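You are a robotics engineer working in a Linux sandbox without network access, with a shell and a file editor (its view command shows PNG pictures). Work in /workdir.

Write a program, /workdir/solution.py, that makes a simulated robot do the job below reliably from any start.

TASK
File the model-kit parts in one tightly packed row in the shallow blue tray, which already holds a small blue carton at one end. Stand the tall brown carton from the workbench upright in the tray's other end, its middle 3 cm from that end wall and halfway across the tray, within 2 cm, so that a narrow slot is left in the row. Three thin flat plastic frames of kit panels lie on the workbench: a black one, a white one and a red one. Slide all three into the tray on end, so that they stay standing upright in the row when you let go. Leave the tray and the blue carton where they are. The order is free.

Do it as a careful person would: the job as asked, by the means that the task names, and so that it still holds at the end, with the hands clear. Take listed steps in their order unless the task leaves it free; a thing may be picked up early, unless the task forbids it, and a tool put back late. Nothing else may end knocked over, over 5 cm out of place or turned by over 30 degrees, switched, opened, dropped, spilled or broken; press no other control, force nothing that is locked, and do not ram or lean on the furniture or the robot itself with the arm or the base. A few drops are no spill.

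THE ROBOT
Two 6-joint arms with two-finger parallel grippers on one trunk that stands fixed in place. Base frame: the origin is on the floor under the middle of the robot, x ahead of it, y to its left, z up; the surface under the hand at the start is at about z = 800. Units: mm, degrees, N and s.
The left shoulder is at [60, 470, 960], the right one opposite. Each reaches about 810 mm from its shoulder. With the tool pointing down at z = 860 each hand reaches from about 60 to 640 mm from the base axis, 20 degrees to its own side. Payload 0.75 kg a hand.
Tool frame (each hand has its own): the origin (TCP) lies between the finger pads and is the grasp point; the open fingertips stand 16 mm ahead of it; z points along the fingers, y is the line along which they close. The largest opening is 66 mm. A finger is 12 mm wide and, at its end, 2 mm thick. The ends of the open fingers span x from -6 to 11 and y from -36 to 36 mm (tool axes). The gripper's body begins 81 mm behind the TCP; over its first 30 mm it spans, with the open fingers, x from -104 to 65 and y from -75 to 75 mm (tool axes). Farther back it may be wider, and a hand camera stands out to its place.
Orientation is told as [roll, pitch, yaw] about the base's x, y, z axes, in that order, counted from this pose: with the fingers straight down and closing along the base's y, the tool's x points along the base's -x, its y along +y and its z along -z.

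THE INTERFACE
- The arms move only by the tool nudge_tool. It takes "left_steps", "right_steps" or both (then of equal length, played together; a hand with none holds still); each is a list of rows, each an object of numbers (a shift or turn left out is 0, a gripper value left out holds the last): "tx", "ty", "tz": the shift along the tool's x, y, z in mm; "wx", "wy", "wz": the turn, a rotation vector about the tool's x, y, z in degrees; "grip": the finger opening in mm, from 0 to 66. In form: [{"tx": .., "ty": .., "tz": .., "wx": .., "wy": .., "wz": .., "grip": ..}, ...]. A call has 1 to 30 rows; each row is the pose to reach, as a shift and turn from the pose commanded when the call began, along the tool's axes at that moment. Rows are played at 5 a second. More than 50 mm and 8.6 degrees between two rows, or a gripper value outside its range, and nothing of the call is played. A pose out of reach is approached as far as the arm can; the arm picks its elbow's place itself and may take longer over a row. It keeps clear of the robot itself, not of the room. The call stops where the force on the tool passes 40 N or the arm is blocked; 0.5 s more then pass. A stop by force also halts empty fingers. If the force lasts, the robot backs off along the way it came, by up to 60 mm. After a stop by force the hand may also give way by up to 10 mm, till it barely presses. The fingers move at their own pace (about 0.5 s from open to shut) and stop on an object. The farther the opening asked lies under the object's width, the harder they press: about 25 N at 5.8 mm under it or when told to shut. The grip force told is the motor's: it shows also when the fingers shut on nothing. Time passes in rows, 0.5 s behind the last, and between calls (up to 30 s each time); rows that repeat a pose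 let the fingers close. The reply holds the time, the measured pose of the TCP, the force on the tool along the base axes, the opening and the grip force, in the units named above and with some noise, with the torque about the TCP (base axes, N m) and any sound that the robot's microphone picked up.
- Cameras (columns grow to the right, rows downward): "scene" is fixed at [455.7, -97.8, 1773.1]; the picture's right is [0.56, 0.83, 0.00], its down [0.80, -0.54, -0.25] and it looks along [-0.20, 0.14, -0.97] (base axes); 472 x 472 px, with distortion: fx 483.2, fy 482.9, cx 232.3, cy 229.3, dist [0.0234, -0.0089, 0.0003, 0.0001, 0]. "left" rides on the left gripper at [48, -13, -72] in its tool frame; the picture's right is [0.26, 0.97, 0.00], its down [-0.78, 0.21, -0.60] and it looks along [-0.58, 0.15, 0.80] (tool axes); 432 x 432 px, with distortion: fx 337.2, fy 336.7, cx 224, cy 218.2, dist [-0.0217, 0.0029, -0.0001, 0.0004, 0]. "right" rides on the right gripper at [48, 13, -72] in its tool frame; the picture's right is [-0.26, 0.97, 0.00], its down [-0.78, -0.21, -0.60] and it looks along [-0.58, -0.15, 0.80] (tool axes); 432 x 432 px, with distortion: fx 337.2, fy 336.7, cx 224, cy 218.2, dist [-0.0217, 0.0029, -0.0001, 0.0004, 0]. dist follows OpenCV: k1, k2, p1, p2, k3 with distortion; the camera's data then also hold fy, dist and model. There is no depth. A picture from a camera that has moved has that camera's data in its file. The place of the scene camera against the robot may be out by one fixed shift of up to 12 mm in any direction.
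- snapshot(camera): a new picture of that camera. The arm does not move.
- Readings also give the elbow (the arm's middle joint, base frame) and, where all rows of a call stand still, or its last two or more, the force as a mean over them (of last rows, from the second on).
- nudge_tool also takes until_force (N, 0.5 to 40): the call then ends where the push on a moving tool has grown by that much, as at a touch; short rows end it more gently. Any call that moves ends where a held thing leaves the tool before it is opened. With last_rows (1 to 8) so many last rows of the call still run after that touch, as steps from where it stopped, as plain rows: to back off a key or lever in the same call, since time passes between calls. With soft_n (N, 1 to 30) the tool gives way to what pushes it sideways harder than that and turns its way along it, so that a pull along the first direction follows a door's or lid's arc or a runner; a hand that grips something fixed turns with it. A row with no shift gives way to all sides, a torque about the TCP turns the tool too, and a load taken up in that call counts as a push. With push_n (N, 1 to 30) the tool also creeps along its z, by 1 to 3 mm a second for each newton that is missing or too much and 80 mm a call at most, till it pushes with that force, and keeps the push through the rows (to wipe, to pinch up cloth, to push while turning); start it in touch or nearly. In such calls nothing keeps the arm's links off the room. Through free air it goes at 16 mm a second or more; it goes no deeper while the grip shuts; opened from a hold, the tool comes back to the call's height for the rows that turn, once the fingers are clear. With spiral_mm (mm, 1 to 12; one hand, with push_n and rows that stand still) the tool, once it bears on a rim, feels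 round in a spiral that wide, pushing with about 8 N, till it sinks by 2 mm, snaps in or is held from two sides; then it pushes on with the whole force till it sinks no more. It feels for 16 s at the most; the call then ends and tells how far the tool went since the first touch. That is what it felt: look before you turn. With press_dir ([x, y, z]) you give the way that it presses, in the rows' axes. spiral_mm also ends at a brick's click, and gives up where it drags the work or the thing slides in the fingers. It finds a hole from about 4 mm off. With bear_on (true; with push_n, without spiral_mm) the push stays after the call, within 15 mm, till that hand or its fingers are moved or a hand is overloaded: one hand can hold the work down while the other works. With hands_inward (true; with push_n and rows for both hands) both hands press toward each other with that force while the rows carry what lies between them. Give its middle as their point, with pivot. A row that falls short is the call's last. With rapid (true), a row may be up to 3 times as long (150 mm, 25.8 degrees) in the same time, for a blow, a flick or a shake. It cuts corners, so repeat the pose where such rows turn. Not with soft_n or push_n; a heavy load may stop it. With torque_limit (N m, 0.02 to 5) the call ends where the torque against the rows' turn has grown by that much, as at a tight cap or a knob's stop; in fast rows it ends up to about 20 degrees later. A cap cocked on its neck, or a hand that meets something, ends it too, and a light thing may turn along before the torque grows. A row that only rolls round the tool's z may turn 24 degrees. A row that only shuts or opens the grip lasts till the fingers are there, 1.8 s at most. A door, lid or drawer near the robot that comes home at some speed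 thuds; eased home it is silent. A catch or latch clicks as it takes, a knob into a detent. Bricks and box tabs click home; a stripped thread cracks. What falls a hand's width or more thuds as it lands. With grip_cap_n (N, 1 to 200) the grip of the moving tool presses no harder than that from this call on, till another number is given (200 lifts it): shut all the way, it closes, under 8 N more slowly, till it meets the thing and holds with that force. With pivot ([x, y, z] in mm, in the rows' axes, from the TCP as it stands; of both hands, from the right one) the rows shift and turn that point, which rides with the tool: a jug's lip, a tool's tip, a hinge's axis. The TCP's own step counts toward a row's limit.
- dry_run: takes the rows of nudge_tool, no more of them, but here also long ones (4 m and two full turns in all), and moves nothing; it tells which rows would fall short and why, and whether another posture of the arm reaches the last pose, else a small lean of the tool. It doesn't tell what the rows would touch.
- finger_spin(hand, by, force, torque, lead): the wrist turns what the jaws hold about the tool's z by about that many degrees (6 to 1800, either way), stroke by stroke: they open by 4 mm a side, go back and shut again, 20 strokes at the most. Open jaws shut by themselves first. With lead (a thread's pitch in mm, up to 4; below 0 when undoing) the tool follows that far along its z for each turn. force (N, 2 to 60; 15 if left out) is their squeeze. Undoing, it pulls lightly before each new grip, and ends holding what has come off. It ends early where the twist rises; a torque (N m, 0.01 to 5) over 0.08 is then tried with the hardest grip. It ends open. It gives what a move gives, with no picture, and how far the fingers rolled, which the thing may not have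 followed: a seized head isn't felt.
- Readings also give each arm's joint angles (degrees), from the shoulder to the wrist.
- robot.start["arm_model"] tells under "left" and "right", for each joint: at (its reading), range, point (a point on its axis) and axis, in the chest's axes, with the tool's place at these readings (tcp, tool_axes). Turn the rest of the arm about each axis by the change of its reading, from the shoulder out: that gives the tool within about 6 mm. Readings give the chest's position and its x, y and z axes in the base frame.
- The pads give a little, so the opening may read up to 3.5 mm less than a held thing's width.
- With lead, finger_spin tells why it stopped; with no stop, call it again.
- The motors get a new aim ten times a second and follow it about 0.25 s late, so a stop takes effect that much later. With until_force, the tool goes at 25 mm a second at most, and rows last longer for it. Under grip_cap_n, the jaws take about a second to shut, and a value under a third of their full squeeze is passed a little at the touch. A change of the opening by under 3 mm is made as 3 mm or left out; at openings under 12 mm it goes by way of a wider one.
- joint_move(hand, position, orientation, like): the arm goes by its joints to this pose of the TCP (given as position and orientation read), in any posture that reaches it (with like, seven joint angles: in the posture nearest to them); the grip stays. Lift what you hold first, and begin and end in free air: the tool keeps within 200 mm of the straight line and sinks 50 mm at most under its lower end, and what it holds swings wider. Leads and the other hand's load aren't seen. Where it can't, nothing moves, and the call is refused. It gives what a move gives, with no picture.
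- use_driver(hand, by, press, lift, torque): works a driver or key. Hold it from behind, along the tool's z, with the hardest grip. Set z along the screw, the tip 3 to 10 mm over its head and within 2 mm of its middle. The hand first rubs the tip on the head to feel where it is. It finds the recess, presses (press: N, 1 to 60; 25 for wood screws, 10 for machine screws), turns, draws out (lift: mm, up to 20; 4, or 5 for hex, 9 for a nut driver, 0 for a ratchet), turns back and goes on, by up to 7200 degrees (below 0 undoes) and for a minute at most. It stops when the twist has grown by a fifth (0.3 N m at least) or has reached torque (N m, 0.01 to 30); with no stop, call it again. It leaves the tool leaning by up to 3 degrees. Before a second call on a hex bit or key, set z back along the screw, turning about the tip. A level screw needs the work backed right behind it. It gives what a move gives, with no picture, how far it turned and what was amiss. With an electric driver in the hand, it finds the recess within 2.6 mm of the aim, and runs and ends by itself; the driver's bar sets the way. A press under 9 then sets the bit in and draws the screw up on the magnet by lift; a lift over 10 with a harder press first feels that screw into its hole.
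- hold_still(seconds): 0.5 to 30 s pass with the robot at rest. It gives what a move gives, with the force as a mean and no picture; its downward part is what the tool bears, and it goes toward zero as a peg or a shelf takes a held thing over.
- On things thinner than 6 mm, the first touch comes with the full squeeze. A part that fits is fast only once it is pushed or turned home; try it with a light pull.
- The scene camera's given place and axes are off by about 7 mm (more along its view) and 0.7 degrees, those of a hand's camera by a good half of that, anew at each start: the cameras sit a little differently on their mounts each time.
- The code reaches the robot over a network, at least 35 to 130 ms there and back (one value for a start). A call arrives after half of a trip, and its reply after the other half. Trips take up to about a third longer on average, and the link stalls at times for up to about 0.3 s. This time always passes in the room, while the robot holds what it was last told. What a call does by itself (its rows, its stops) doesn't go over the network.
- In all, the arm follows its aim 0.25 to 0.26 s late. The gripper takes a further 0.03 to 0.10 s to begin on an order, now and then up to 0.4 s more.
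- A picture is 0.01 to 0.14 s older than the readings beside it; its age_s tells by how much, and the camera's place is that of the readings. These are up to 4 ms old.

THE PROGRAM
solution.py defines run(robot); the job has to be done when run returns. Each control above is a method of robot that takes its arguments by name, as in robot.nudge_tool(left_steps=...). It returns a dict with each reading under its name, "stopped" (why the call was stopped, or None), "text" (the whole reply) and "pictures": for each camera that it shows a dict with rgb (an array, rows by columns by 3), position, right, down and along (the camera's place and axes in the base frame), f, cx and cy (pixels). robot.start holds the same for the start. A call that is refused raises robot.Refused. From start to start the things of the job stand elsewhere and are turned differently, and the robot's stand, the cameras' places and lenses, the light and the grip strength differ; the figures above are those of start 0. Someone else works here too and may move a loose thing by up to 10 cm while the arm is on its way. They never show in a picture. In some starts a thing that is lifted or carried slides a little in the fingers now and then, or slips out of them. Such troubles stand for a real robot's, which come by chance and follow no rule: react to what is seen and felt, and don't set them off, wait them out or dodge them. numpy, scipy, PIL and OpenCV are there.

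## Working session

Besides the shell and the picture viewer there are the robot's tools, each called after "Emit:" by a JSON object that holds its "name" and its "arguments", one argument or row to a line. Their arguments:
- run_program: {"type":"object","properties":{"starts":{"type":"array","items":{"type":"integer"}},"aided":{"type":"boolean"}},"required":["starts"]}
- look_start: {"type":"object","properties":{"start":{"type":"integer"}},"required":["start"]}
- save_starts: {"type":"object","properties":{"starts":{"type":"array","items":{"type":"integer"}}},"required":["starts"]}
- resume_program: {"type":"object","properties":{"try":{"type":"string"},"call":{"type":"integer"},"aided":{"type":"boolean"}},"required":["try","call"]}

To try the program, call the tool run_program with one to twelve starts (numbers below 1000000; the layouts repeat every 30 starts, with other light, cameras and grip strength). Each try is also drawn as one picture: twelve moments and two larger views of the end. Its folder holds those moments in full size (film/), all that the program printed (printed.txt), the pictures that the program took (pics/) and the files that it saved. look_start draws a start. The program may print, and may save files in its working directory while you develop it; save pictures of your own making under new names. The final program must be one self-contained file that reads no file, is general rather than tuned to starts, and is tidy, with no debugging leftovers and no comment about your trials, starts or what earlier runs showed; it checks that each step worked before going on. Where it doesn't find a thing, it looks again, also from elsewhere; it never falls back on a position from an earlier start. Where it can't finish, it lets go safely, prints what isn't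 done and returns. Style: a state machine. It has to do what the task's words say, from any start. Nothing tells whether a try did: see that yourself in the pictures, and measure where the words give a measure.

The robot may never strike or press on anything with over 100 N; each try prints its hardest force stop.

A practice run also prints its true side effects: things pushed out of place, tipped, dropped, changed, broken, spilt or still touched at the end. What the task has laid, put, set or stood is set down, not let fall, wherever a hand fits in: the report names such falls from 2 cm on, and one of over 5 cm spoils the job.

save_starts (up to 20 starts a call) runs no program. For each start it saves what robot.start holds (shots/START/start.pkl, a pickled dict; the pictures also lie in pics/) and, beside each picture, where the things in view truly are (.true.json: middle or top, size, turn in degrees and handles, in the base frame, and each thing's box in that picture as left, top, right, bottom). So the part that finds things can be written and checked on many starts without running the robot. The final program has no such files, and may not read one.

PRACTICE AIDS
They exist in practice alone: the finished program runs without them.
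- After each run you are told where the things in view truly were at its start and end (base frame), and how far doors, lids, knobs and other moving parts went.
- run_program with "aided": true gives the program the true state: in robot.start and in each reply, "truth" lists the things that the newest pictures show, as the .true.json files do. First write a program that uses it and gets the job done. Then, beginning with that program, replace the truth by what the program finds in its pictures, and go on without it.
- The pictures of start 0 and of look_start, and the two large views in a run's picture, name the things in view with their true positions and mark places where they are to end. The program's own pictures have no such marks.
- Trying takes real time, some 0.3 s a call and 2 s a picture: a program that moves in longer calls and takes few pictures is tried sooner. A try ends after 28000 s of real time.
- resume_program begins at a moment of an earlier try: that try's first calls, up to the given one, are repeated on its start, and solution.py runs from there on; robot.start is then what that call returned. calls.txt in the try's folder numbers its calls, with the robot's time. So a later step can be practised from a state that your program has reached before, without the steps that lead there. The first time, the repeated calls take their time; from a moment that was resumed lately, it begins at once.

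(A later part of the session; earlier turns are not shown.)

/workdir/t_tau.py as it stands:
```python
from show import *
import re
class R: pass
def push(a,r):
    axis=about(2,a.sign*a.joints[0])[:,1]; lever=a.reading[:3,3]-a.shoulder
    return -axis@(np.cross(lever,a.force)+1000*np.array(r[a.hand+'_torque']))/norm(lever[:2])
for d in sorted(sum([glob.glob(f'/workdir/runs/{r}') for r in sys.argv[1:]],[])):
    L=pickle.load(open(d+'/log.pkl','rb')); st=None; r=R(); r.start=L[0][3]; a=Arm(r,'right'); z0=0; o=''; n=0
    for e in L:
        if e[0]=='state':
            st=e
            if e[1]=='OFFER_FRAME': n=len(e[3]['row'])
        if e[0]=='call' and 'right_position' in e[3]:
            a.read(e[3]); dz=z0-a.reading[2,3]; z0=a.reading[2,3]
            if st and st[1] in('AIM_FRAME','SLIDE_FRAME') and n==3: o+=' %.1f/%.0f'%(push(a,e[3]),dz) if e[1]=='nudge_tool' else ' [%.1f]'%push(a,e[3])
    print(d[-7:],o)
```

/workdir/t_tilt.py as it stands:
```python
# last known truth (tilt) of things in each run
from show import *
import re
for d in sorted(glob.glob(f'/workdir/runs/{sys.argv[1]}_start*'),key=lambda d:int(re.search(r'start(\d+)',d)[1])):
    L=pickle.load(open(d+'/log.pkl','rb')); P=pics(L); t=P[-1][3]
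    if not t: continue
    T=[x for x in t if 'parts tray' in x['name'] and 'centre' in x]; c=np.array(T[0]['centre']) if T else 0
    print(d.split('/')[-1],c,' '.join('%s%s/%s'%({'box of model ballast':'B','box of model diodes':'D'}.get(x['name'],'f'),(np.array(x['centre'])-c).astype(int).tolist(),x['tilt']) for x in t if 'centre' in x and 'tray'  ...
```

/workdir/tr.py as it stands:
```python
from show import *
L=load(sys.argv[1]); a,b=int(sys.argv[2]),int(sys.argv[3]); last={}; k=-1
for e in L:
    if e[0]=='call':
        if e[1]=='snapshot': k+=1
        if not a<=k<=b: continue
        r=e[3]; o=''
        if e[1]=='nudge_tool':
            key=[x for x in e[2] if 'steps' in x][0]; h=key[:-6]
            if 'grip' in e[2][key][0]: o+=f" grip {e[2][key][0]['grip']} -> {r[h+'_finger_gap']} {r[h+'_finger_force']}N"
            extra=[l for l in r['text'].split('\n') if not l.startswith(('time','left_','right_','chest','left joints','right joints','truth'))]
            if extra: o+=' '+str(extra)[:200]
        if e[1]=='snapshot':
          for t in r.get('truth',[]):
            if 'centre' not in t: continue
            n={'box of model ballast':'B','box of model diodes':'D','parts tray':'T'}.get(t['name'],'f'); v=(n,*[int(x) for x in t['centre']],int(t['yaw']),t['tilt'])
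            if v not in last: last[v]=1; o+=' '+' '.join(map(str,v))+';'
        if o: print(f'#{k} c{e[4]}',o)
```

View /workdir/runs/021_start70/film.png

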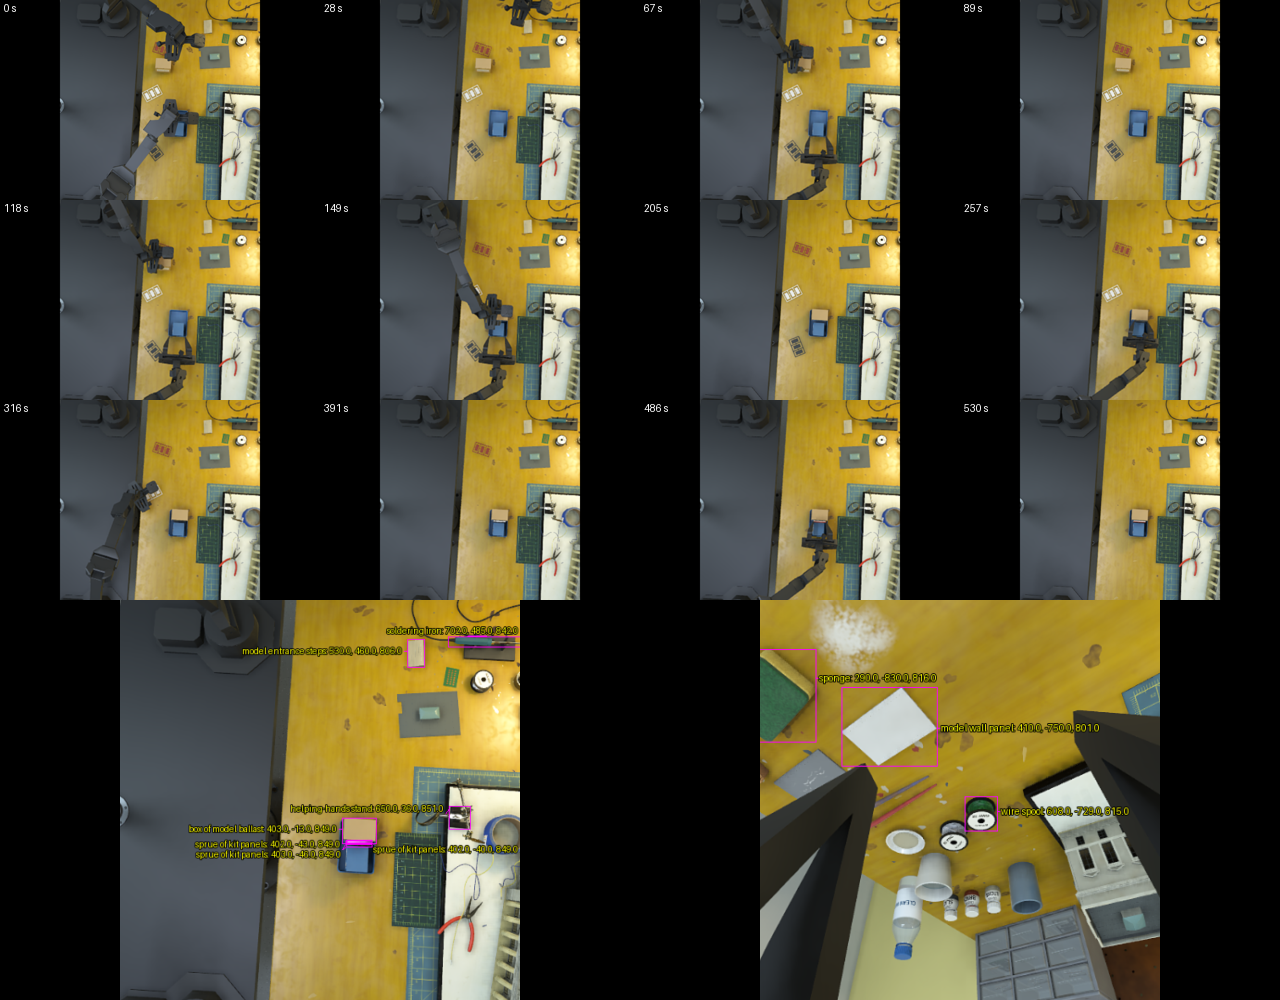

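Emit:
{"name": "run_program", "arguments": {
  "starts": [72,73,74,75,76,77,78,79,80,81,82,83],
  "aided": true
}}

```text
start 72: the program ran to its end; ended at 466 s after 342 calls; force stops 0; side effects: none; picture: runs/022_start72/film.png
truly, at the start (base frame, mm): box of model ballast middle [410.0, 184.0, 845.0], turned 0.0 degrees; parts tray top [450.0, -50.0, 804.0], turned -90.0 degrees; sprue of kit panels middle [452.0, -194.0, 801.0], turned -110.0 degrees; helping-hands stand middle [700.0, 36.0, 851.0], turned -91.0 degrees; sprue of kit panels middle [300.0, 85.0, 801.0], turned 37.0 degrees; sprue of kit panels middle [445.0, 305.0, 801.0], turned -121.0 degrees; box of model diodes middle [450.0, -80.0, 839.0], turned -90.0 degrees; parts tray middle [450.0, -50.0, 812.0], turned -90.0 degrees; magnifier middle [619.0, 35.0, 856.0], turned to -0.2 degrees (shut -5.0, open 95.0); small craft mat middle [604.0, -122.0, 803.0], turned -90.0 degrees; magnifier wing nut middle [675.0, 31.0, 886.0], turned to 0.0 degrees (shut -180.0, open 90.0); clip wing nut middle [697.0, -13.0, 895.0], turned to 0.0 degrees (shut -180.0, open 90.0); clip arm middle [714.0, -24.0, 921.0], turned to -0.0 degrees (shut -60.0, open 60.0); wired light strip middle [726.0, -32.0, 947.0], turned -97.0 degrees; crocodile clip middle [724.0, -26.0, 927.0], turned to -0.1 degrees (shut 0.0, open 26.0); blue strip lead middle [704.0, -88.0, 846.0]
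truly, at the end (base frame, mm): box of model ballast middle [451.0, -13.0, 849.0], turned -1.0 degrees; sprue of kit panels middle [451.0, -40.0, 849.0], turned -1.0 degrees; helping-hands stand middle [700.0, 36.0, 851.0], turned -91.0 degrees; sprue of kit panels middle [452.0, -43.0, 849.0], turned 179.0 degrees; sprue of kit panels middle [451.0, -46.0, 849.0], turned 180.0 degrees; model wall panel middle [460.0, -750.0, 801.0], turned -90.0 degrees; sponge middle [340.0, -830.0, 816.0]; model entrance steps middle [580.0, 460.0, 806.0], turned -86.0 degrees
truly, parts that move: magnifier turns from -5 (shut) to 95 (open) degrees: -0.2 at the start, -0.2 to -0.2 on the way, -0.2 at the end; magnifier wing nut turns from -180 (shut) to 90 (open) degrees: 0 at the start, 0 to 0 on the way, 0 at the end; clip wing nut turns from -180 (shut) to 90 (open) degrees: 0 at the start, 0 to 0 on the way, 0 at the end; clip arm turns from -60 (shut) to 60 (open) degrees: -0 at the start, -0 to -0 on the way, -0 at the end; crocodile clip turns from 0 (shut) to 26 (open) degrees: -0.1 at the start, -0.1 to -0.1 on the way, -0.1 at the end; spare clamp pin turns from -50 (shut) to 50 (open) degrees: -0 at the start, -0 to -0 on the way, -0 at the end; spare-clamp wing nut turns from -180 (shut) to 90 (open) degrees: -0 at the start, -0 to -0 on the way, -0 at the end; stand cross bar turns from -60 (shut) to 60 (open) degrees: -0 at the start, -0 to -0 on the way, -0 at the end
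The row is complete.

start 73: the program ran to its end; ended at 528 s after 379 calls; force stops 0; side effects: none; picture: runs/022_start73/film.png
truly, at the start (base frame, mm): box of model ballast middle [386.0, 160.0, 845.0], turned 0.0 degrees; sprue of kit panels middle [267.0, -382.0, 801.0], turned 67.0 degrees; helping-hands stand middle [650.0, -14.0, 851.0], turned -91.0 degrees; sprue of kit panels middle [323.0, 20.0, 801.0], turned -106.0 degrees; sprue of kit panels middle [263.0, 156.0, 801.0], turned -104.0 degrees; box of model diodes middle [400.0, -130.0, 839.0], turned -90.0 degrees; parts tray middle [400.0, -100.0, 812.0], turned -90.0 degrees; small craft mat middle [554.0, -172.0, 803.0], turned -90.0 degrees; magnifier middle [569.0, -15.0, 856.0], turned to -0.2 degrees (shut -5.0, open 95.0); spare clamp pin middle [629.0, 69.0, 851.0], turned to -0.0 degrees (shut -50.0, open 50.0); magnifier wing nut middle [625.0, -19.0, 886.0], turned to 0.0 degrees (shut -180.0, open 90.0); clip wing nut middle [647.0, -63.0, 895.0], turned to 0.0 degrees (shut -180.0, open 90.0); yellow strip lead middle [665.0, -201.0, 881.0]; spare-clamp wing nut middle [639.0, 69.0, 863.0], turned to -0.0 degrees (shut -180.0, open 90.0); clip arm middle [664.0, -74.0, 921.0], turned to -0.0 degrees (shut -60.0, open 60.0); wired light strip middle [676.0, -82.0, 947.0], turned -97.0 degrees
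truly, at the end (base frame, mm): box of model ballast middle [401.0, -63.0, 849.0], turned -1.0 degrees; sprue of kit panels middle [399.0, -96.0, 849.0], turned 0.0 degrees; helping-hands stand middle [650.0, -14.0, 851.0], turned -91.0 degrees; sprue of kit panels middle [400.0, -90.0, 849.0], turned 179.0 degrees; sprue of kit panels middle [395.0, -93.0, 849.0], turned -1.0 degrees; model wall panel middle [410.0, -800.0, 801.0], turned -90.0 degrees; sponge middle [290.0, -880.0, 816.0]
truly, parts that move: magnifier turns from -5 (shut) to 95 (open) degrees: -0.2 at the start, -0.2 to -0.2 on the way, -0.2 at the end; spare clamp pin turns from -50 (shut) to 50 (open) degrees: -0 at the start, -0 to -0 on the way, -0 at the end; magnifier wing nut turns from -180 (shut) to 90 (open) degrees: 0 at the start, 0 to 0 on the way, 0 at the end; clip wing nut turns from -180 (shut) to 90 (open) degrees: 0 at the start, 0 to 0 on the way, 0 at the end; spare-clamp wing nut turns from -180 (shut) to 90 (open) degrees: -0 at the start, -0 to -0 on the way, -0 at the end; clip arm turns from -60 (shut) to 60 (open) degrees: -0 at the start, -0 to -0 on the way, -0 at the end; crocodile clip turns from 0 (shut) to 26 (open) degrees: -0.1 at the start, -0.1 to -0.1 on the way, -0.1 at the end; stand cross bar turns from -60 (shut) to 60 (open) degrees: -0 at the start, -0 to -0 on the way, -0 at the end
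The row is complete.

start 74: the program ran to its end; ended at 492 s after 364 calls; force stops 0; side effects: none; picture: runs/022_start74/film.png
truly, at the start (base frame, mm): box of model ballast middle [461.0, 127.0, 845.0], turned 0.0 degrees; parts tray top [450.0, 0.0, 804.0], turned -90.0 degrees; sprue of kit panels middle [380.0, -293.0, 801.0], turned -163.0 degrees; helping-hands stand middle [700.0, 86.0, 851.0], turned -92.0 degrees; sprue of kit panels middle [416.0, 232.0, 801.0], turned 144.0 degrees; sprue of kit panels middle [373.0, 328.0, 801.0], turned -93.0 degrees; box of model diodes middle [450.0, -30.0, 839.0], turned -90.0 degrees; parts tray middle [450.0, 0.0, 812.0], turned -90.0 degrees; small craft mat middle [604.0, -72.0, 803.0], turned -90.0 degrees; magnifier middle [619.0, 84.0, 856.0], turned to -0.2 degrees (shut -5.0, open 95.0); magnifier wing nut middle [676.0, 80.0, 886.0], turned to 0.0 degrees (shut -180.0, open 90.0)
truly, at the end (base frame, mm): box of model ballast middle [452.0, 37.0, 849.0], turned 0.0 degrees; sprue of kit panels middle [453.0, 11.0, 849.0], turned 0.0 degrees; helping-hands stand middle [700.0, 86.0, 851.0], turned -92.0 degrees; sprue of kit panels middle [455.0, 7.0, 849.0], turned -1.0 degrees; sprue of kit panels middle [455.0, 3.0, 849.0], turned 180.0 degrees; model wall panel middle [460.0, -700.0, 801.0], turned -90.0 degrees; sponge middle [340.0, -780.0, 816.0]; model entrance steps middle [580.0, 510.0, 806.0], turned -86.0 degrees; model platform panel middle [460.0, -860.0, 801.0], turned -90.0 degrees
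truly, parts that move: magnifier turns from -5 (shut) to 95 (open) degrees: -0.2 at the start, -0.2 to -0.2 on the way, -0.2 at the end; magnifier wing nut turns from -180 (shut) to 90 (open) degrees: 0 at the start, 0 to 0 on the way, 0 at the end; spare clamp pin turns from -50 (shut) to 50 (open) degrees: -0 at the start, -0 to -0 on the way, -0 at the end; spare-clamp wing nut turns from -180 (shut) to 90 (open) degrees: -0 at the start, -0 to -0 on the way, -0 at the end; stand cross bar turns from -60 (shut) to 60 (open) degrees: -0 at the start, -0 to -0 on the way, -0 at the end; bar wing nut turns from -180 (shut) to 90 (open) degrees: -0 at the start, -0 to -0 on the way, -0 at the end; clip wing nut turns from -180 (shut) to 90 (open) degrees: 0 at the start, 0 to 0 on the way, 0 at the end; clip arm turns from -60 (shut) to 60 (open) degrees: -0 at the start, -0 to -0 on the way, -0 at the end
The row is complete.

start 75: the program ran to its end; ended at 446 s after 328 calls; force stops 0; side effects: none; picture: runs/022_start75/film.png
truly, at the start (base frame, mm): box of model ballast middle [359.0, 200.0, 845.0], turned 0.0 degrees; parts tray top [400.0, 0.0, 804.0], turned -90.0 degrees; sprue of kit panels middle [299.0, -260.0, 801.0], turned -9.0 degrees; helping-hands stand middle [650.0, 86.0, 851.0], turned -92.0 degrees; sprue of kit panels middle [277.0, 96.0, 801.0], turned -81.0 degrees; sprue of kit panels middle [279.0, 298.0, 801.0], turned -8.0 degrees; box of model diodes middle [400.0, -30.0, 839.0], turned -90.0 degrees; parts tray middle [400.0, 0.0, 812.0], turned -90.0 degrees; small craft mat middle [554.0, -72.0, 803.0], turned -90.0 degrees; magnifier middle [569.0, 84.0, 856.0], turned to -0.2 degrees (shut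 -5.0, open 95.0); clip wing nut middle [647.0, 37.0, 895.0], turned to 0.0 degrees (shut -180.0, open 90.0); clip arm middle [664.0, 26.0, 921.0], turned to -0.0 degrees (shut -60.0, open 60.0); wired light strip middle [676.0, 18.0, 947.0], turned -97.0 degrees; crocodile clip middle [674.0, 23.0, 927.0], turned to -0.1 degrees (shut 0.0, open 26.0); blue strip lead middle [654.0, -38.0, 846.0]; yellow strip lead middle [665.0, -101.0, 881.0]
truly, at the end (base frame, mm): box of model ballast middle [404.0, 36.0, 849.0], turned 0.0 degrees; sprue of kit panels middle [406.0, 6.0, 849.0], turned 180.0 degrees; helping-hands stand middle [650.0, 86.0, 851.0], turned -92.0 degrees; sprue of kit panels middle [403.0, 9.0, 849.0], turned 180.0 degrees; sprue of kit panels middle [403.0, 3.0, 849.0], turned 180.0 degrees; model wall panel middle [410.0, -700.0, 801.0], turned -90.0 degrees; sponge middle [290.0, -780.0, 816.0]; model entrance steps middle [530.0, 510.0, 806.0], turned -86.0 degrees; wire spool middle [609.0, -679.0, 815.0], turned 60.0 degrees; model platform panel middle [410.0, -860.0, 801.0], turned -90.0 degrees; soldering iron middle [702.0, 535.0, 842.0], turned -90.0 degrees; art brush middle [500.0, -820.0, 805.0], turned -92.0 degrees; green circuit board middle [625.0, 452.0, 801.0], turned -98.0 degrees; notched model roof middle [570.0, 350.0, 810.0], turned -84.0 degrees; art brush middle [530.0, -820.0, 805.0], turned -87.0 degrees
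truly, parts that move: magnifier turns from -5 (shut) to 95 (open) degrees: -0.2 at the start, -0.2 to -0.2 on the way, -0.2 at the end; clip wing nut turns from -180 (shut) to 90 (open) degrees: 0 at the start, 0 to 0 on the way, 0 at the end; clip arm turns from -60 (shut) to 60 (open) degrees: -0 at the start, -0 to -0 on the way, -0 at the end; crocodile clip turns from 0 (shut) to 26 (open) degrees: -0.1 at the start, -0.1 to -0.1 on the way, -0.1 at the end; pliers handle turns from 0 (shut) to 50 (open) degrees: 34 at the start, 34 to 34 on the way, 34 at the end; stand cross bar turns from -60 (shut) to 60 (open) degrees: -0 at the start, -0 to -0 on the way, -0 at the end; magnifier wing nut turns from -180 (shut) to 90 (open) degrees: 0 at the start, 0 to 0 on the way, 0 at the end; spare clamp pin turns from -50 (shut) to 50 (open) degrees: -0 at the start, -0 to -0 on the way, -0 at the end
The row is complete.

start 76: the program ran to its end; ended at 495 s after 370 calls; force stops 0; side effects: none; picture: runs/022_start76/film.png
truly, at the start (base frame, mm): box of model ballast middle [414.0, 134.0, 845.0], turned 0.0 degrees; parts tray top [450.0, -50.0, 804.0], turned -90.0 degrees; sprue of kit panels middle [335.0, -78.0, 801.0], turned 115.0 degrees; helping-hands stand middle [700.0, 36.0, 851.0], turned -91.0 degrees; sprue of kit panels middle [310.0, 213.0, 801.0], turned -77.0 degrees; sprue of kit panels middle [383.0, 316.0, 801.0], turned -127.0 degrees; box of model diodes middle [450.0, -80.0, 839.0], turned -90.0 degrees; parts tray middle [450.0, -50.0, 812.0], turned -90.0 degrees; magnifier middle [619.0, 35.0, 856.0], turned to -0.2 degrees (shut -5.0, open 95.0); small craft mat middle [604.0, -122.0, 803.0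], turned -90.0 degrees; magnifier wing nut middle [675.0, 31.0, 886.0], turned to 0.0 degrees (shut -180.0, open 90.0); clip wing nut middle [697.0, -13.0, 895.0], turned to 0.0 degrees (shut -180.0, open 90.0); clip arm middle [714.0, -24.0, 921.0], turned to -0.0 degrees (shut -60.0, open 60.0); notched model roof middle [620.0, 300.0, 810.0], turned -84.0 degrees; wired light strip middle [726.0, -32.0, 947.0], turned -97.0 degrees; stand cross bar middle [700.0, 47.0, 876.0], turned to -0.0 degrees (shut -60.0, open 60.0)
truly, at the end (base frame, mm): box of model ballast middle [453.0, -10.0, 849.0], turned 0.0 degrees; sprue of kit panels middle [452.0, -37.0, 849.0], turned -1.0 degrees; helping-hands stand middle [700.0, 36.0, 851.0], turned -91.0 degrees; sprue of kit panels middle [452.0, -40.0, 849.0], turned 179.0 degrees; sprue of kit panels middle [451.0, -44.0, 849.0], turned 179.0 degrees; model wall panel middle [460.0, -750.0, 801.0], turned -90.0 degrees; sponge middle [340.0, -830.0, 816.0]; model entrance steps middle [580.0, 460.0, 806.0], turned -86.0 degrees
truly, parts that move: magnifier turns from -5 (shut) to 95 (open) degrees: -0.2 at the start, -0.2 to -0.2 on the way, -0.2 at the end; magnifier wing nut turns from -180 (shut) to 90 (open) degrees: 0 at the start, 0 to 0 on the way, 0 at the end; clip wing nut turns from -180 (shut) to 90 (open) degrees: 0 at the start, 0 to 0 on the way, 0 at the end; clip arm turns from -60 (shut) to 60 (open) degrees: -0 at the start, -0 to -0 on the way, -0 at the end; stand cross bar turns from -60 (shut) to 60 (open) degrees: -0 at the start, -0 to -0 on the way, -0 at the end; pliers handle turns from 0 (shut) to 50 (open) degrees: 34 at the start, 34 to 34 on the way, 34 at the end; spare clamp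 pin turns from -50 (shut) to 50 (open) degrees: -0 at the start, -0 to -0 on the way, -0 at the end; spare-clamp wing nut turns from -180 (shut) to 90 (open) degrees: -0 at the start, -0 to -0 on the way, -0 at the end
The row is complete.

start 77: the program ran to its end; ended at 557 s after 416 calls; force stops 0; side effects: none; picture: runs/022_start77/film.png
truly, at the start (base frame, mm): box of model ballast middle [448.0, 97.0, 845.0], turned 0.0 degrees; parts tray top [400.0, -100.0, 804.0], turned -90.0 degrees; sprue of kit panels middle [403.0, -258.0, 801.0], turned -149.0 degrees; helping-hands stand middle [650.0, -14.0, 851.0], turned -92.0 degrees; sprue of kit panels middle [311.0, 31.0, 801.0], turned 18.0 degrees; sprue of kit panels middle [335.0, 286.0, 801.0], turned 44.0 degrees; box of model diodes middle [400.0, -130.0, 839.0], turned -90.0 degrees; parts tray middle [400.0, -100.0, 812.0], turned -90.0 degrees; small craft mat middle [554.0, -172.0, 803.0], turned -90.0 degrees; magnifier middle [569.0, -16.0, 856.0], turned to -0.2 degrees (shut -5.0, open 95.0); clip wing nut middle [647.0, -63.0, 895.0], turned to 0.0 degrees (shut -180.0, open 90.0); magnifier wing nut middle [625.0, -20.0, 886.0], turned to 0.0 degrees (shut -180.0, open 90.0); clip arm middle [664.0, -74.0, 921.0], turned to -0.0 degrees (shut -60.0, open 60.0); wired light strip middle [676.0, -82.0, 947.0], turned -97.0 degrees; crocodile clip middle [674.0, -77.0, 927.0], turned to -0.1 degrees (shut 0.0, open 26.0); yellow strip lead middle [664.0, -201.0, 881.0]
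truly, at the end (base frame, mm): box of model ballast middle [402.0, -62.0, 849.0], turned 0.0 degrees; sprue of kit panels middle [402.0, -89.0, 849.0], turned 0.0 degrees; helping-hands stand middle [650.0, -14.0, 851.0], turned -92.0 degrees; sprue of kit panels middle [400.0, -95.0, 849.0], turned -1.0 degrees; sprue of kit panels middle [397.0, -92.0, 849.0], turned 0.0 degrees; cotton rag middle [353.0, 778.0, 801.0], its own corners [[246.0, 875.0, 801.0], [254.0, 677.0, 801.0], [453.0, 685.0, 801.0], [445.0, 882.0, 801.0]], 100% lying open; model wall panel middle [410.0, -800.0, 801.0], turned -90.0 degrees; model entrance steps middle [530.0, 410.0, 806.0], turned -86.0 degrees; sponge middle [290.0, -880.0, 816.0]; soldering iron cord middle [651.0, 630.0, 805.0]
truly, parts that move: magnifier turns from -5 (shut) to 95 (open) degrees: -0.2 at the start, -0.2 to -0.2 on the way, -0.2 at the end; clip wing nut turns from -180 (shut) to 90 (open) degrees: 0 at the start, 0 to 0 on the way, 0 at the end; magnifier wing nut turns from -180 (shut) to 90 (open) degrees: 0 at the start, 0 to 0 on the way, 0 at the end; clip arm turns from -60 (shut) to 60 (open) degrees: -0 at the start, -0 to -0 on the way, -0 at the end; crocodile clip turns from 0 (shut) to 26 (open) degrees: -0.1 at the start, -0.1 to -0.1 on the way, -0.1 at the end; spare clamp pin turns from -50 (shut) to 50 (open) degrees: -0 at the start, -0 to -0 on the way, -0 at the end; spare-clamp wing nut turns from -180 (shut) to 90 (open) degrees: -0 at the start, -0 to -0 on the way, -0 at the end; stand cross bar turns from -60 (shut) to 60 (open) degrees: -0 at the start, -0 to -0 on the way, -0 at the end
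GRASP: stopped in row 5 (right hand): the held thing left the tool
The row is complete.

start 78: the program ran to its end; ended at 530 s after 387 calls; force stops 0; side effects: none; picture: runs/022_start78/film.png
truly, at the start (base frame, mm): box of model ballast middle [479.0, 75.0, 845.0], turned 0.0 degrees; sprue of kit panels middle [298.0, -358.0, 801.0], turned 174.0 degrees; helping-hands stand middle [700.0, -14.0, 851.0], turned -92.0 degrees; sprue of kit panels middle [309.0, -23.0, 801.0], turned 57.0 degrees; sprue of kit panels middle [356.0, 123.0, 801.0], turned 63.0 degrees; box of model diodes middle [450.0, -130.0, 839.0], turned -90.0 degrees; parts tray middle [450.0, -100.0, 812.0], turned -90.0 degrees; magnifier middle [619.0, -16.0, 856.0], turned to -0.2 degrees (shut -5.0, open 95.0); small craft mat middle [604.0, -172.0, 803.0], turned -90.0 degrees; magnifier wing nut middle [675.0, -20.0, 886.0], turned to 0.0 degrees (shut -180.0, open 90.0); spare clamp pin middle [679.0, 69.0, 851.0], turned to -0.0 degrees (shut -50.0, open 50.0); spare-clamp wing nut middle [689.0, 69.0, 863.0], turned to -0.0 degrees (shut -180.0, open 90.0); notched model roof middle [620.0, 250.0, 810.0], turned -84.0 degrees; stand cross bar middle [700.0, -3.0, 876.0], turned to -0.0 degrees (shut -60.0, open 60.0); bar wing nut middle [713.0, 4.0, 879.0], turned to -0.0 degrees (shut -180.0, open 90.0); clip wing nut middle [697.0, -63.0, 895.0], turned to 0.0 degrees (shut -180.0, open 90.0)
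truly, at the end (base frame, mm): box of model ballast middle [451.0, -62.0, 849.0], turned 0.0 degrees; sprue of kit panels middle [455.0, -92.0, 849.0], turned 180.0 degrees; helping-hands stand middle [700.0, -14.0, 851.0], turned -92.0 degrees; sprue of kit panels middle [451.0, -88.0, 849.0], turned 0.0 degrees; sprue of kit panels middle [453.0, -95.0, 849.0], turned 0.0 degrees; model wall panel middle [460.0, -800.0, 801.0], turned -90.0 degrees; sponge middle [340.0, -880.0, 816.0]
truly, parts that move: magnifier turns from -5 (shut) to 95 (open) degrees: -0.2 at the start, -0.2 to -0.2 on the way, -0.2 at the end; magnifier wing nut turns from -180 (shut) to 90 (open) degrees: 0 at the start, 0 to 0 on the way, 0 at the end; spare clamp pin turns from -50 (shut) to 50 (open) degrees: -0 at the start, -0 to -0 on the way, -0 at the end; spare-clamp wing nut turns from -180 (shut) to 90 (open) degrees: -0 at the start, -0 to -0 on the way, -0 at the end; stand cross bar turns from -60 (shut) to 60 (open) degrees: -0 at the start, -0 to -0 on the way, -0 at the end; bar wing nut turns from -180 (shut) to 90 (open) degrees: -0 at the start, -0 to -0 on the way, -0 at the end; clip wing nut turns from -180 (shut) to 90 (open) degrees: 0 at the start, 0 to 0 on the way, 0 at the end; pliers handle turns from 0 (shut) to 50 (open) degrees: 34 at the start, 34 to 34 on the way, 34 at the end
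APPROACH: the left camera does not show the brown one where it was
GRASP: stopped in row 5 (right hand): the held thing left the tool
The row is complete.

start 79: the program ran to its end; ended at 530 s after 384 calls; force stops 0; side effects: none; picture: runs/022_start79/film.png
truly, at the start (base frame, mm): box of model ballast middle [523.0, 198.0, 845.0], turned 0.0 degrees; parts tray top [450.0, 0.0, 804.0], turned -90.0 degrees; sprue of kit panels middle [353.0, -157.0, 801.0], turned -13.0 degrees; helping-hands stand middle [700.0, 86.0, 851.0], turned -91.0 degrees; sprue of kit panels middle [303.0, 157.0, 801.0], turned -71.0 degrees; sprue of kit panels middle [403.0, 355.0, 801.0], turned -110.0 degrees; box of model diodes middle [450.0, -30.0, 839.0], turned -90.0 degrees; parts tray middle [450.0, 0.0, 812.0], turned -90.0 degrees; small craft mat middle [604.0, -72.0, 803.0], turned -90.0 degrees; magnifier middle [619.0, 85.0, 856.0], turned to -0.2 degrees (shut -5.0, open 95.0); magnifier wing nut middle [675.0, 81.0, 886.0], turned to 0.0 degrees (shut -180.0, open 90.0); clip wing nut middle [697.0, 37.0, 895.0], turned to 0.0 degrees (shut -180.0, open 90.0); yellow strip lead middle [715.0, -101.0, 881.0]; blue strip lead middle [704.0, -38.0, 846.0]; clip arm middle [714.0, 26.0, 921.0], turned to -0.0 degrees (shut -60.0, open 60.0); wired light strip middle [726.0, 18.0, 947.0], turned -97.0 degrees
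truly, at the end (base frame, mm): box of model ballast middle [451.0, 38.0, 849.0], turned 0.0 degrees; sprue of kit panels middle [453.0, 11.0, 849.0], turned 180.0 degrees; helping-hands stand middle [700.0, 86.0, 851.0], turned -91.0 degrees; sprue of kit panels middle [447.0, 7.0, 849.0], turned -180.0 degrees; sprue of kit panels middle [452.0, 2.0, 852.0], turned 180.0 degrees; model wall panel middle [460.0, -700.0, 801.0], turned -90.0 degrees; sponge middle [340.0, -780.0, 816.0]; model entrance steps middle [580.0, 510.0, 806.0], turned -86.0 degrees; model platform panel middle [460.0, -860.0, 801.0], turned -90.0 degrees
truly, parts that move: magnifier turns from -5 (shut) to 95 (open) degrees: -0.2 at the start, -0.2 to -0.2 on the way, -0.2 at the end; magnifier wing nut turns from -180 (shut) to 90 (open) degrees: 0 at the start, 0 to 0 on the way, 0 at the end; clip wing nut turns from -180 (shut) to 90 (open) degrees: 0 at the start, 0 to 0 on the way, 0 at the end; clip arm turns from -60 (shut) to 60 (open) degrees: -0 at the start, -0 to -0 on the way, -0 at the end; spare clamp pin turns from -50 (shut) to 50 (open) degrees: -0 at the start, -0 to -0 on the way, -0 at the end; spare-clamp wing nut turns from -180 (shut) to 90 (open) degrees: -0 at the start, -0 to -0 on the way, -0 at the end; stand cross bar turns from -60 (shut) to 60 (open) degrees: -0 at the start, -0 to -0 on the way, -0 at the end; bar wing nut turns from -180 (shut) to 90 (open) degrees: -0 at the start, -0 to -0 on the way, -0 at the end
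APPROACH: the right camera does not show the white one where it was
The row is complete.

start 80: the program ran to its end; ended at 504 s after 373 calls; force stops 0; side effects: none; picture: runs/022_start80/film.png
truly, at the start (base frame, mm): box of model ballast middle [415.0, 83.0, 845.0], turned 0.0 degrees; parts tray top [400.0, -50.0, 804.0], turned -90.0 degrees; sprue of kit panels middle [414.0, -204.0, 801.0], turned 64.0 degrees; helping-hands stand middle [650.0, 36.0, 851.0], turned -92.0 degrees; sprue of kit panels middle [285.0, 94.0, 801.0], turned 147.0 degrees; sprue of kit panels middle [348.0, 261.0, 801.0], turned 170.0 degrees; box of model diodes middle [400.0, -80.0, 839.0], turned -90.0 degrees; parts tray middle [400.0, -50.0, 812.0], turned -90.0 degrees; magnifier middle [569.0, 34.0, 856.0], turned to -0.2 degrees (shut -5.0, open 95.0); magnifier wing nut middle [625.0, 30.0, 886.0], turned to 0.0 degrees (shut -180.0, open 90.0); small craft mat middle [554.0, -122.0, 803.0], turned -90.0 degrees; spare clamp pin middle [629.0, 119.0, 851.0], turned to -0.0 degrees (shut -50.0, open 50.0); spare-clamp wing nut middle [639.0, 119.0, 863.0], turned to -0.0 degrees (shut -180.0, open 90.0); stand cross bar middle [650.0, 47.0, 876.0], turned to -0.0 degrees (shut -60.0, open 60.0); notched model roof middle [570.0, 300.0, 810.0], turned -84.0 degrees; bar wing nut middle [663.0, 54.0, 879.0], turned to -0.0 degrees (shut -180.0, open 90.0)
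truly, at the end (base frame, mm): box of model ballast middle [402.0, -13.0, 849.0], turned -1.0 degrees; sprue of kit panels middle [403.0, -41.0, 849.0], turned 179.0 degrees; helping-hands stand middle [650.0, 36.0, 851.0], turned -92.0 degrees; sprue of kit panels middle [405.0, -44.0, 849.0], turned -1.0 degrees; sprue of kit panels middle [402.0, -48.0, 849.0], turned -1.0 degrees; model wall panel middle [410.0, -750.0, 801.0], turned -90.0 degrees; model entrance steps middle [530.0, 460.0, 806.0], turned -86.0 degrees; sponge middle [290.0, -830.0, 816.0]; wire spool middle [608.0, -729.0, 815.0], turned 60.0 degrees; soldering iron middle [702.0, 485.0, 842.0], turned -90.0 degrees
truly, parts that move: magnifier turns from -5 (shut) to 95 (open) degrees: -0.2 at the start, -0.2 to -0.2 on the way, -0.2 at the end; magnifier wing nut turns from -180 (shut) to 90 (open) degrees: 0 at the start, 0 to 0 on the way, 0 at the end; spare clamp pin turns from -50 (shut) to 50 (open) degrees: -0 at the start, -0 to -0 on the way, -0 at the end; spare-clamp wing nut turns from -180 (shut) to 90 (open) degrees: -0 at the start, -0 to -0 on the way, -0 at the end; stand cross bar turns from -60 (shut) to 60 (open) degrees: -0 at the start, -0 to -0 on the way, -0 at the end; bar wing nut turns from -180 (shut) to 90 (open) degrees: -0 at the start, -0 to -0 on the way, -0 at the end; clip wing nut turns from -180 (shut) to 90 (open) degrees: 0 at the start, 0 to 0 on the way, 0 at the end; clip arm turns from -60 (shut) to 60 (open) degrees: -0 at the start, -0 to -0 on the way, -0 at the end
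APPROACH: the left camera does not show the brown one where it was
The row is complete.

start 81: the program ran to its end; ended at 602 s after 415 calls; force stops 0; side effects: none; picture: runs/022_start81/film.png
truly, at the start (base frame, mm): box of model ballast middle [368.0, 122.0, 845.0], turned 0.0 degrees; parts tray top [400.0, 0.0, 804.0], turned -90.0 degrees; sprue of kit panels middle [264.0, -284.0, 801.0], turned -28.0 degrees; helping-hands stand middle [650.0, 86.0, 851.0], turned -92.0 degrees; sprue of kit panels middle [259.0, 137.0, 801.0], turned -130.0 degrees; sprue of kit panels middle [394.0, 255.0, 801.0], turned 53.0 degrees; box of model diodes middle [400.0, -30.0, 839.0], turned -90.0 degrees; parts tray middle [400.0, 0.0, 812.0], turned -90.0 degrees; small craft mat middle [554.0, -72.0, 803.0], turned -90.0 degrees; magnifier middle [569.0, 84.0, 856.0], turned to -0.2 degrees (shut -5.0, open 95.0); yellow strip lead middle [665.0, -101.0, 881.0]; pliers handle middle [644.0, -164.0, 828.0], turned to 34.0 degrees (shut 0.0, open 50.0); clip wing nut middle [647.0, 37.0, 895.0], turned to 0.0 degrees (shut -180.0, open 90.0); blue strip lead middle [654.0, -38.0, 846.0]; magnifier wing nut middle [626.0, 80.0, 886.0], turned to 0.0 degrees (shut -180.0, open 90.0); clip arm middle [664.0, 26.0, 921.0], turned to -0.0 degrees (shut -60.0, open 60.0)
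truly, at the end (base frame, mm): box of model ballast middle [403.0, 39.0, 849.0], turned 0.0 degrees; parts tray top [400.0, 2.0, 804.0], turned -90.0 degrees; sprue of kit panels middle [404.0, 12.0, 849.0], turned 180.0 degrees; helping-hands stand middle [650.0, 86.0, 851.0], turned -92.0 degrees; sprue of kit panels middle [404.0, 9.0, 849.0], turned 180.0 degrees; sprue of kit panels middle [405.0, 6.0, 849.0], turned 0.0 degrees; model wall panel middle [410.0, -700.0, 801.0], turned -90.0 degrees; sponge middle [290.0, -780.0, 816.0]; model entrance steps middle [530.0, 510.0, 806.0], turned -86.0 degrees; wire spool middle [609.0, -679.0, 815.0], turned 60.0 degrees; model platform panel middle [410.0, -860.0, 801.0], turned -90.0 degrees; art brush middle [500.0, -820.0, 805.0], turned -92.0 degrees; soldering iron middle [702.0, 535.0, 842.0], turned -90.0 degrees; green circuit board middle [625.0, 452.0, 801.0], turned -98.0 degrees; notched model roof middle [570.0, 350.0, 810.0], turned -84.0 degrees; art brush middle [530.0, -820.0, 805.0], turned -87.0 degrees
truly, parts that move: magnifier turns from -5 (shut) to 95 (open) degrees: -0.2 at the start, -0.2 to -0.2 on the way, -0.2 at the end; pliers handle turns from 0 (shut) to 50 (open) degrees: 34 at the start, 34 to 34 on the way, 34 at the end; clip wing nut turns from -180 (shut) to 90 (open) degrees: 0 at the start, 0 to 0 on the way, 0 at the end; magnifier wing nut turns from -180 (shut) to 90 (open) degrees: 0 at the start, 0 to 0 on the way, 0 at the end; clip arm turns from -60 (shut) to 60 (open) degrees: -0 at the start, -0 to -0 on the way, -0 at the end; spare clamp pin turns from -50 (shut) to 50 (open) degrees: -0 at the start, -0 to -0 on the way, -0 at the end; spare-clamp wing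 nut turns from -180 (shut) to 90 (open) degrees: -0 at the start, -0 to -0 on the way, -0 at the end; stand cross bar turns from -60 (shut) to 60 (open) degrees: -0 at the start, -0 to -0 on the way, -0 at the end
APPROACH: the right camera does not show the black one where it was
The row is complete.

start 82: the program ran to its end; ended at 620 s after 335 calls; force stops 0; side effects: box ballast tipped; picture: runs/022_start82/film.png
truly, at the start (base frame, mm): box of model ballast middle [418.0, 92.0, 845.0], turned 0.0 degrees; parts tray top [400.0, -50.0, 804.0], turned -90.0 degrees; sprue of kit panels middle [310.0, -232.0, 801.0], turned 149.0 degrees; helping-hands stand middle [650.0, 36.0, 851.0], turned -92.0 degrees; sprue of kit panels middle [283.0, 22.0, 801.0], turned 28.0 degrees; sprue of kit panels middle [261.0, 197.0, 801.0], turned -37.0 degrees; box of model diodes middle [400.0, -80.0, 839.0], turned -90.0 degrees; parts tray middle [400.0, -50.0, 812.0], turned -90.0 degrees; magnifier middle [569.0, 34.0, 856.0], turned to -0.2 degrees (shut -5.0, open 95.0); notched model roof middle [570.0, 300.0, 810.0], turned -84.0 degrees; spare clamp pin middle [629.0, 119.0, 851.0], turned to -0.0 degrees (shut -50.0, open 50.0); spare-clamp wing nut middle [639.0, 119.0, 863.0], turned to -0.0 degrees (shut -180.0, open 90.0); stand cross bar middle [650.0, 47.0, 876.0], turned to -0.0 degrees (shut -60.0, open 60.0); bar wing nut middle [663.0, 54.0, 879.0], turned to -0.0 degrees (shut -180.0, open 90.0); small craft mat middle [554.0, -122.0, 803.0], turned -90.0 degrees; model entrance steps middle [530.0, 460.0, 806.0], turned -86.0 degrees
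truly, at the end (base frame, mm): box of model ballast middle [416.0, 87.0, 825.0], turned 5.0 degrees; parts tray top [400.0, -57.0, 804.0], turned -89.0 degrees; sprue of kit panels middle [310.0, -232.0, 801.0], turned 149.0 degrees; helping-hands stand middle [650.0, 36.0, 851.0], turned -92.0 degrees; sprue of kit panels middle [283.0, 22.0, 801.0], turned 28.0 degrees; sprue of kit panels middle [261.0, 197.0, 801.0], turned -37.0 degrees; model wall panel middle [410.0, -750.0, 801.0], turned -90.0 degrees; model entrance steps middle [530.0, 460.0, 806.0], turned -86.0 degrees; sponge middle [290.0, -830.0, 816.0]; wire spool middle [608.0, -729.0, 815.0], turned 60.0 degrees; soldering iron middle [702.0, 485.0, 842.0], turned -90.0 degrees
truly, parts that move: magnifier turns from -5 (shut) to 95 (open) degrees: -0.2 at the start, -0.2 to -0.2 on the way, -0.2 at the end; spare clamp pin turns from -50 (shut) to 50 (open) degrees: -0 at the start, -0 to -0 on the way, -0 at the end; spare-clamp wing nut turns from -180 (shut) to 90 (open) degrees: -0 at the start, -0 to -0 on the way, -0 at the end; stand cross bar turns from -60 (shut) to 60 (open) degrees: -0 at the start, -0 to -0 on the way, -0 at the end; bar wing nut turns from -180 (shut) to 90 (open) degrees: -0 at the start, -0 to -0 on the way, -0 at the end; clip arm turns from -60 (shut) to 60 (open) degrees: -0 at the start, -0 to -0 on the way, -0 at the end; crocodile clip turns from 0 (shut) to 26 (open) degrees: -0.1 at the start, -0.1 to -0.1 on the way, -0.1 at the end; pliers handle turns from 0 (shut) to 50 (open) degrees: 34 at the start, 34 to 34 on the way, 34 at the end
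STAND_CARTON: stopped in row 6 (left hand): the held thing left the tool
APPROACH: the left camera does not show the brown one where it was
APPROACH: the left camera does not show the brown one where it was
APPROACH: the left camera does not show the brown one where it was
SEARCH: found nothing more that can be picked up
GRASP: the brown one is not between the fingers
GRASP: the brown one is not between the fingers
GRASP: the brown one is not between the fingers
APPROACH: the left camera does not show the brown one where it was
GRASP: the brown one is not between the fingers
APPROACH: the left camera does not show the brown one where it was
GRASP: the brown one is not between the fingers
Not done. Missing from the row: brown, white, red, black

start 83: the program ran to its end; ended at 459 s after 345 calls; force stops 0; side effects: none; picture: runs/022_start83/film.png
truly, at the start (base frame, mm): box of model ballast middle [403.0, 198.0, 845.0], turned 0.0 degrees; parts tray top [400.0, -100.0, 804.0], turned -90.0 degrees; sprue of kit panels middle [376.0, -288.0, 801.0], turned -24.0 degrees; helping-hands stand middle [650.0, -14.0, 851.0], turned -91.0 degrees; sprue of kit panels middle [265.0, 72.0, 801.0], turned 104.0 degrees; sprue of kit panels middle [269.0, 237.0, 801.0], turned 94.0 degrees; box of model diodes middle [400.0, -130.0, 839.0], turned -90.0 degrees; parts tray middle [400.0, -100.0, 812.0], turned -90.0 degrees; magnifier middle [569.0, -15.0, 856.0], turned to -0.2 degrees (shut -5.0, open 95.0); notched model roof middle [570.0, 250.0, 810.0], turned -84.0 degrees; spare clamp pin middle [629.0, 69.0, 851.0], turned to -0.0 degrees (shut -50.0, open 50.0); small craft mat middle [554.0, -172.0, 803.0], turned -90.0 degrees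; spare-clamp wing nut middle [639.0, 69.0, 863.0], turned to -0.0 degrees (shut -180.0, open 90.0); magnifier wing nut middle [625.0, -19.0, 886.0], turned to 0.0 degrees (shut -180.0, open 90.0); stand cross bar middle [650.0, -3.0, 876.0], turned to -0.0 degrees (shut -60.0, open 60.0); clip wing nut middle [647.0, -63.0, 895.0], turned to 0.0 degrees (shut -180.0, open 90.0)
truly, at the end (base frame, mm): box of model ballast middle [402.0, -62.0, 849.0], turned -1.0 degrees; sprue of kit panels middle [402.0, -89.0, 849.0], turned 179.0 degrees; helping-hands stand middle [650.0, -14.0, 851.0], turned -91.0 degrees; sprue of kit panels middle [401.0, -92.0, 849.0], turned -1.0 degrees; sprue of kit panels middle [401.0, -96.0, 849.0], turned -1.0 degrees; model wall panel middle [410.0, -800.0, 801.0], turned -90.0 degrees; model entrance steps middle [530.0, 410.0, 806.0], turned -86.0 degrees; sponge middle [290.0, -880.0, 816.0]
truly, parts that move: magnifier turns from -5 (shut) to 95 (open) degrees: -0.2 at the start, -0.2 to -0.2 on the way, -0.2 at the end; spare clamp pin turns from -50 (shut) to 50 (open) degrees: -0 at the start, -0 to -0 on the way, -0 at the end; spare-clamp wing nut turns from -180 (shut) to 90 (open) degrees: -0 at the start, -0 to -0 on the way, -0 at the end; magnifier wing nut turns from -180 (shut) to 90 (open) degrees: 0 at the start, 0 to 0 on the way, 0 at the end; stand cross bar turns from -60 (shut) to 60 (open) degrees: -0 at the start, -0 to -0 on the way, -0 at the end; clip wing nut turns from -180 (shut) to 90 (open) degrees: 0 at the start, 0 to 0 on the way, 0 at the end; clip arm turns from -60 (shut) to 60 (open) degrees: -0 at the start, -0 to -0 on the way, -0 at the end; crocodile clip turns from 0 (shut)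 to 26 (open) degrees: -0.1 at the start, -0.1 to -0.1 on the way, -0.1 at the end
The row is complete.
```

```bash
cd /workdir && export OMP_NUM_THREADS=1; python3 show.py 022_start82 t7:22 | cut -c1-330; python3 tr.py 022_start82 6 11 | cut -c1-300; echo; python3 show.py 022_start79 | tail -7 | cut -c1-330;  python3 t_tau.py 022_start79; python3 t_tilt.py 022 | grep -E "79|82"
```

```text
#7 c31 <brown 0.95 1.00> | [-3.5 3. -0.2] | miss [0.5 0.5 -0.4 -0.2 -0. 0.2] | GRASP | STAND_CARTON STOP 35 stopped in row 6 (left hand): the held thing left the tool; the commanded pose is now the measured one | STAND_CARTON: stopped in row 6 (left hand): the held thing left the tool | RECOVER | SURVEY
#8 c43 | white [272 22 118] 1.00 1.00 | red [250 199 52] 0.99 0.92 | black [300 -233 58] 1.00 0.79 | brown [397 70 6] 0.74 0.67 | PLAN | step brown left STAND_CARTON 1.00 25 [392 -14 0] | APPROACH
#9 c47 <blue 0.94 0.85> | [-0.5 0.6 0.8]
#10 c51 <brown 0.53 0.71> | APPROACH: the left camera does not show the brown one where it was | RECOVER | SURVEY
#11 c59 | white [272 22 118] 1.00 1.00 | red [250 199 52] 0.99 0.92 | black [300 -233 58] 1.00 0.79 | brown [393 107 5] 0.60 0.54 | PLAN | step brown left STAND_CARTON 1.00 25 [392 -14 0] | APPROACH
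#12 c63 <blue 0.93 0.85> | [-0.3 0.1 0.6]
#13 c67 <brown 0.53 0.63> | APPROACH: the left camera does not show the brown one where it was | RECOVER | SURVEY
#14 c75 | white [272 22 118] 1.00 1.00 | red [250 199 52] 0.99 0.93 | black [300 -233 58] 1.00 0.79 | brown [397 70 6] 0.76 0.67 | PLAN | step brown left STAND_CARTON 1.00 25 [392 -14 0] | APPROACH
#15 c79 <blue 0.93 0.85> | [-0.3 0.2 0.3]
#16 c83 <brown 0.52 0.76> | APPROACH: the left camera does not show the brown one where it was | RECOVER | SURVEY
#17 c91 | white [272 22 118] 1.00 1.00 | red [250 199 52] 0.99 0.91 | black [300 -233 58] 1.00 0.79 | PLAN | SEARCH
#18 c94 <brown 0.43 0.12> <brown 0.42 0.10> <brown 0.40 0.12>
#19 c97 <brown 0.53 0.51> <brown 0.50 0.56> <brown 0.51 0.16> <brown 0.46 0.37>
#20 c100 <brown 0.58 0.59> <brown 0.57 0.06> <brown 0.54 0.05> <brown 0.59 0.45>
#21 c103 <brown 0.42 0.10>
#6 c28  B 418 92 845 0 0; f 310 -232 801 149 0; f 283 22 801 28 0; f 261 197 801 -37 0; D 400 -80 839 -90 0; T 400 -50 812 -90 0;
#7 c33  grip 0.0 -> 48.5 16.2N
#7 c35  ['stopped in row 6 (left hand): the held thing left the tool; the commanded pose is now the measured one']
#7 c37  grip 66.0 -> 65.9 0.0N
#8 c43  B 412 88 825 6 90;
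#9 c47  T 399 -51 812 -90 0;
#10 c53  grip 66.0 -> 65.9 0.0N

#70 c339 <red 0.80 0.99> | hold [-0.3 0.1 0. 0.3 -0.3 0.3] <blue 0.95 0.97> | [1.1 1.5 2.2] | edge 0.07 -0.25 3.07 | foot [-2.9 4.3 69.7 0.2 0.4 0.2]
#71 c347 <red 0.91 0.94> | hold [-0.2 0.1 -0. 0.3 -0.4 0.4] <blue 0.71 0.96> | [1.8 1.7 2.2] | edge -0.17 -0.19 1.63 | foot [0.6 3.1 65.7 0.2 0.1 -0.4]
#72 c355 <red 0.90 0.97> | hold [-0.1 0.1 -0.1 0.2 -0.4 0.2] <blue 0.91 0.97> | [1.8 1.3 1.7] | edge -0.61 -0.09 0.42 | foot [-0.5 2.3 45.7 0. 0.3 -0.2]
#73 c364 <red 0.92 0.98> | hold [-0.1 -0. -0.1 0. -0.5 0.1] <blue 0.92 0.98> | [1.8 1.2 2.1] | edge -0.63 -0.07 0.32 | foot [-0.2 2.2 25.1 0. 0.5 0. ]
#74 c371 <red 0.89 0.84> | hold [-0.5 0.2 0.1 0.3 -0.2 0.3] <blue 0.83 0.96> | [1.5 1.2 1.5] | edge -1.39 -0.05 0.04 | foot [-1. 2.7 8.6 0. 0.1 -0. ] | RELEASE_FRAME
#75 c381 <blue 0.90 0.95> | [1. 2.1 1.6] <red 0.74 0.92> <red 0.85 0.95> <red 0.85 0.92> | filed [1.6 6.3 7.1 3.7 0.1 -0.2] | SURVEY
#76 c384 | PLAN | The row is complete.
start79  0.8/-2 5.2/2 5.8/2 [5.2] 4.7/3 6.2/3 3.6/2 [4.5] 5.0/2 4.6/3 [5.0] 5.8/0 6.6/0 8.0/0 -7.7/-3 [-8.7] -7.7/-0 -4.6/-0 -7.0/2 1.6/-3 4.3/1 5.1/4 [4.2] 5.2/2 4.7/2 4.7/4 4.7/3 4.8/4 5.2/5 [5.5] 4.6/2 5.5/2 5.1/4 5.2/3 4.6/4 5.1/3 5.7/2 [5.5] 5.0/2 4.8/3 5.2/3 5.5/4 4.9/4 [4.2] 4.7/2 4.8/0 6.7/0 8.1/0
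022_start79 0 B[451,38,849]/0 f[453,11,849]/90 f[447,7,849]/90 f[452,2,852]/93
022_start82 [400. -57. 812.] B[16,144,13]/90 f[-90,-175,-11]/0 f[-117,79,-11]/0 f[-139,254,-11]/0 D[0,-27,27]/0
```

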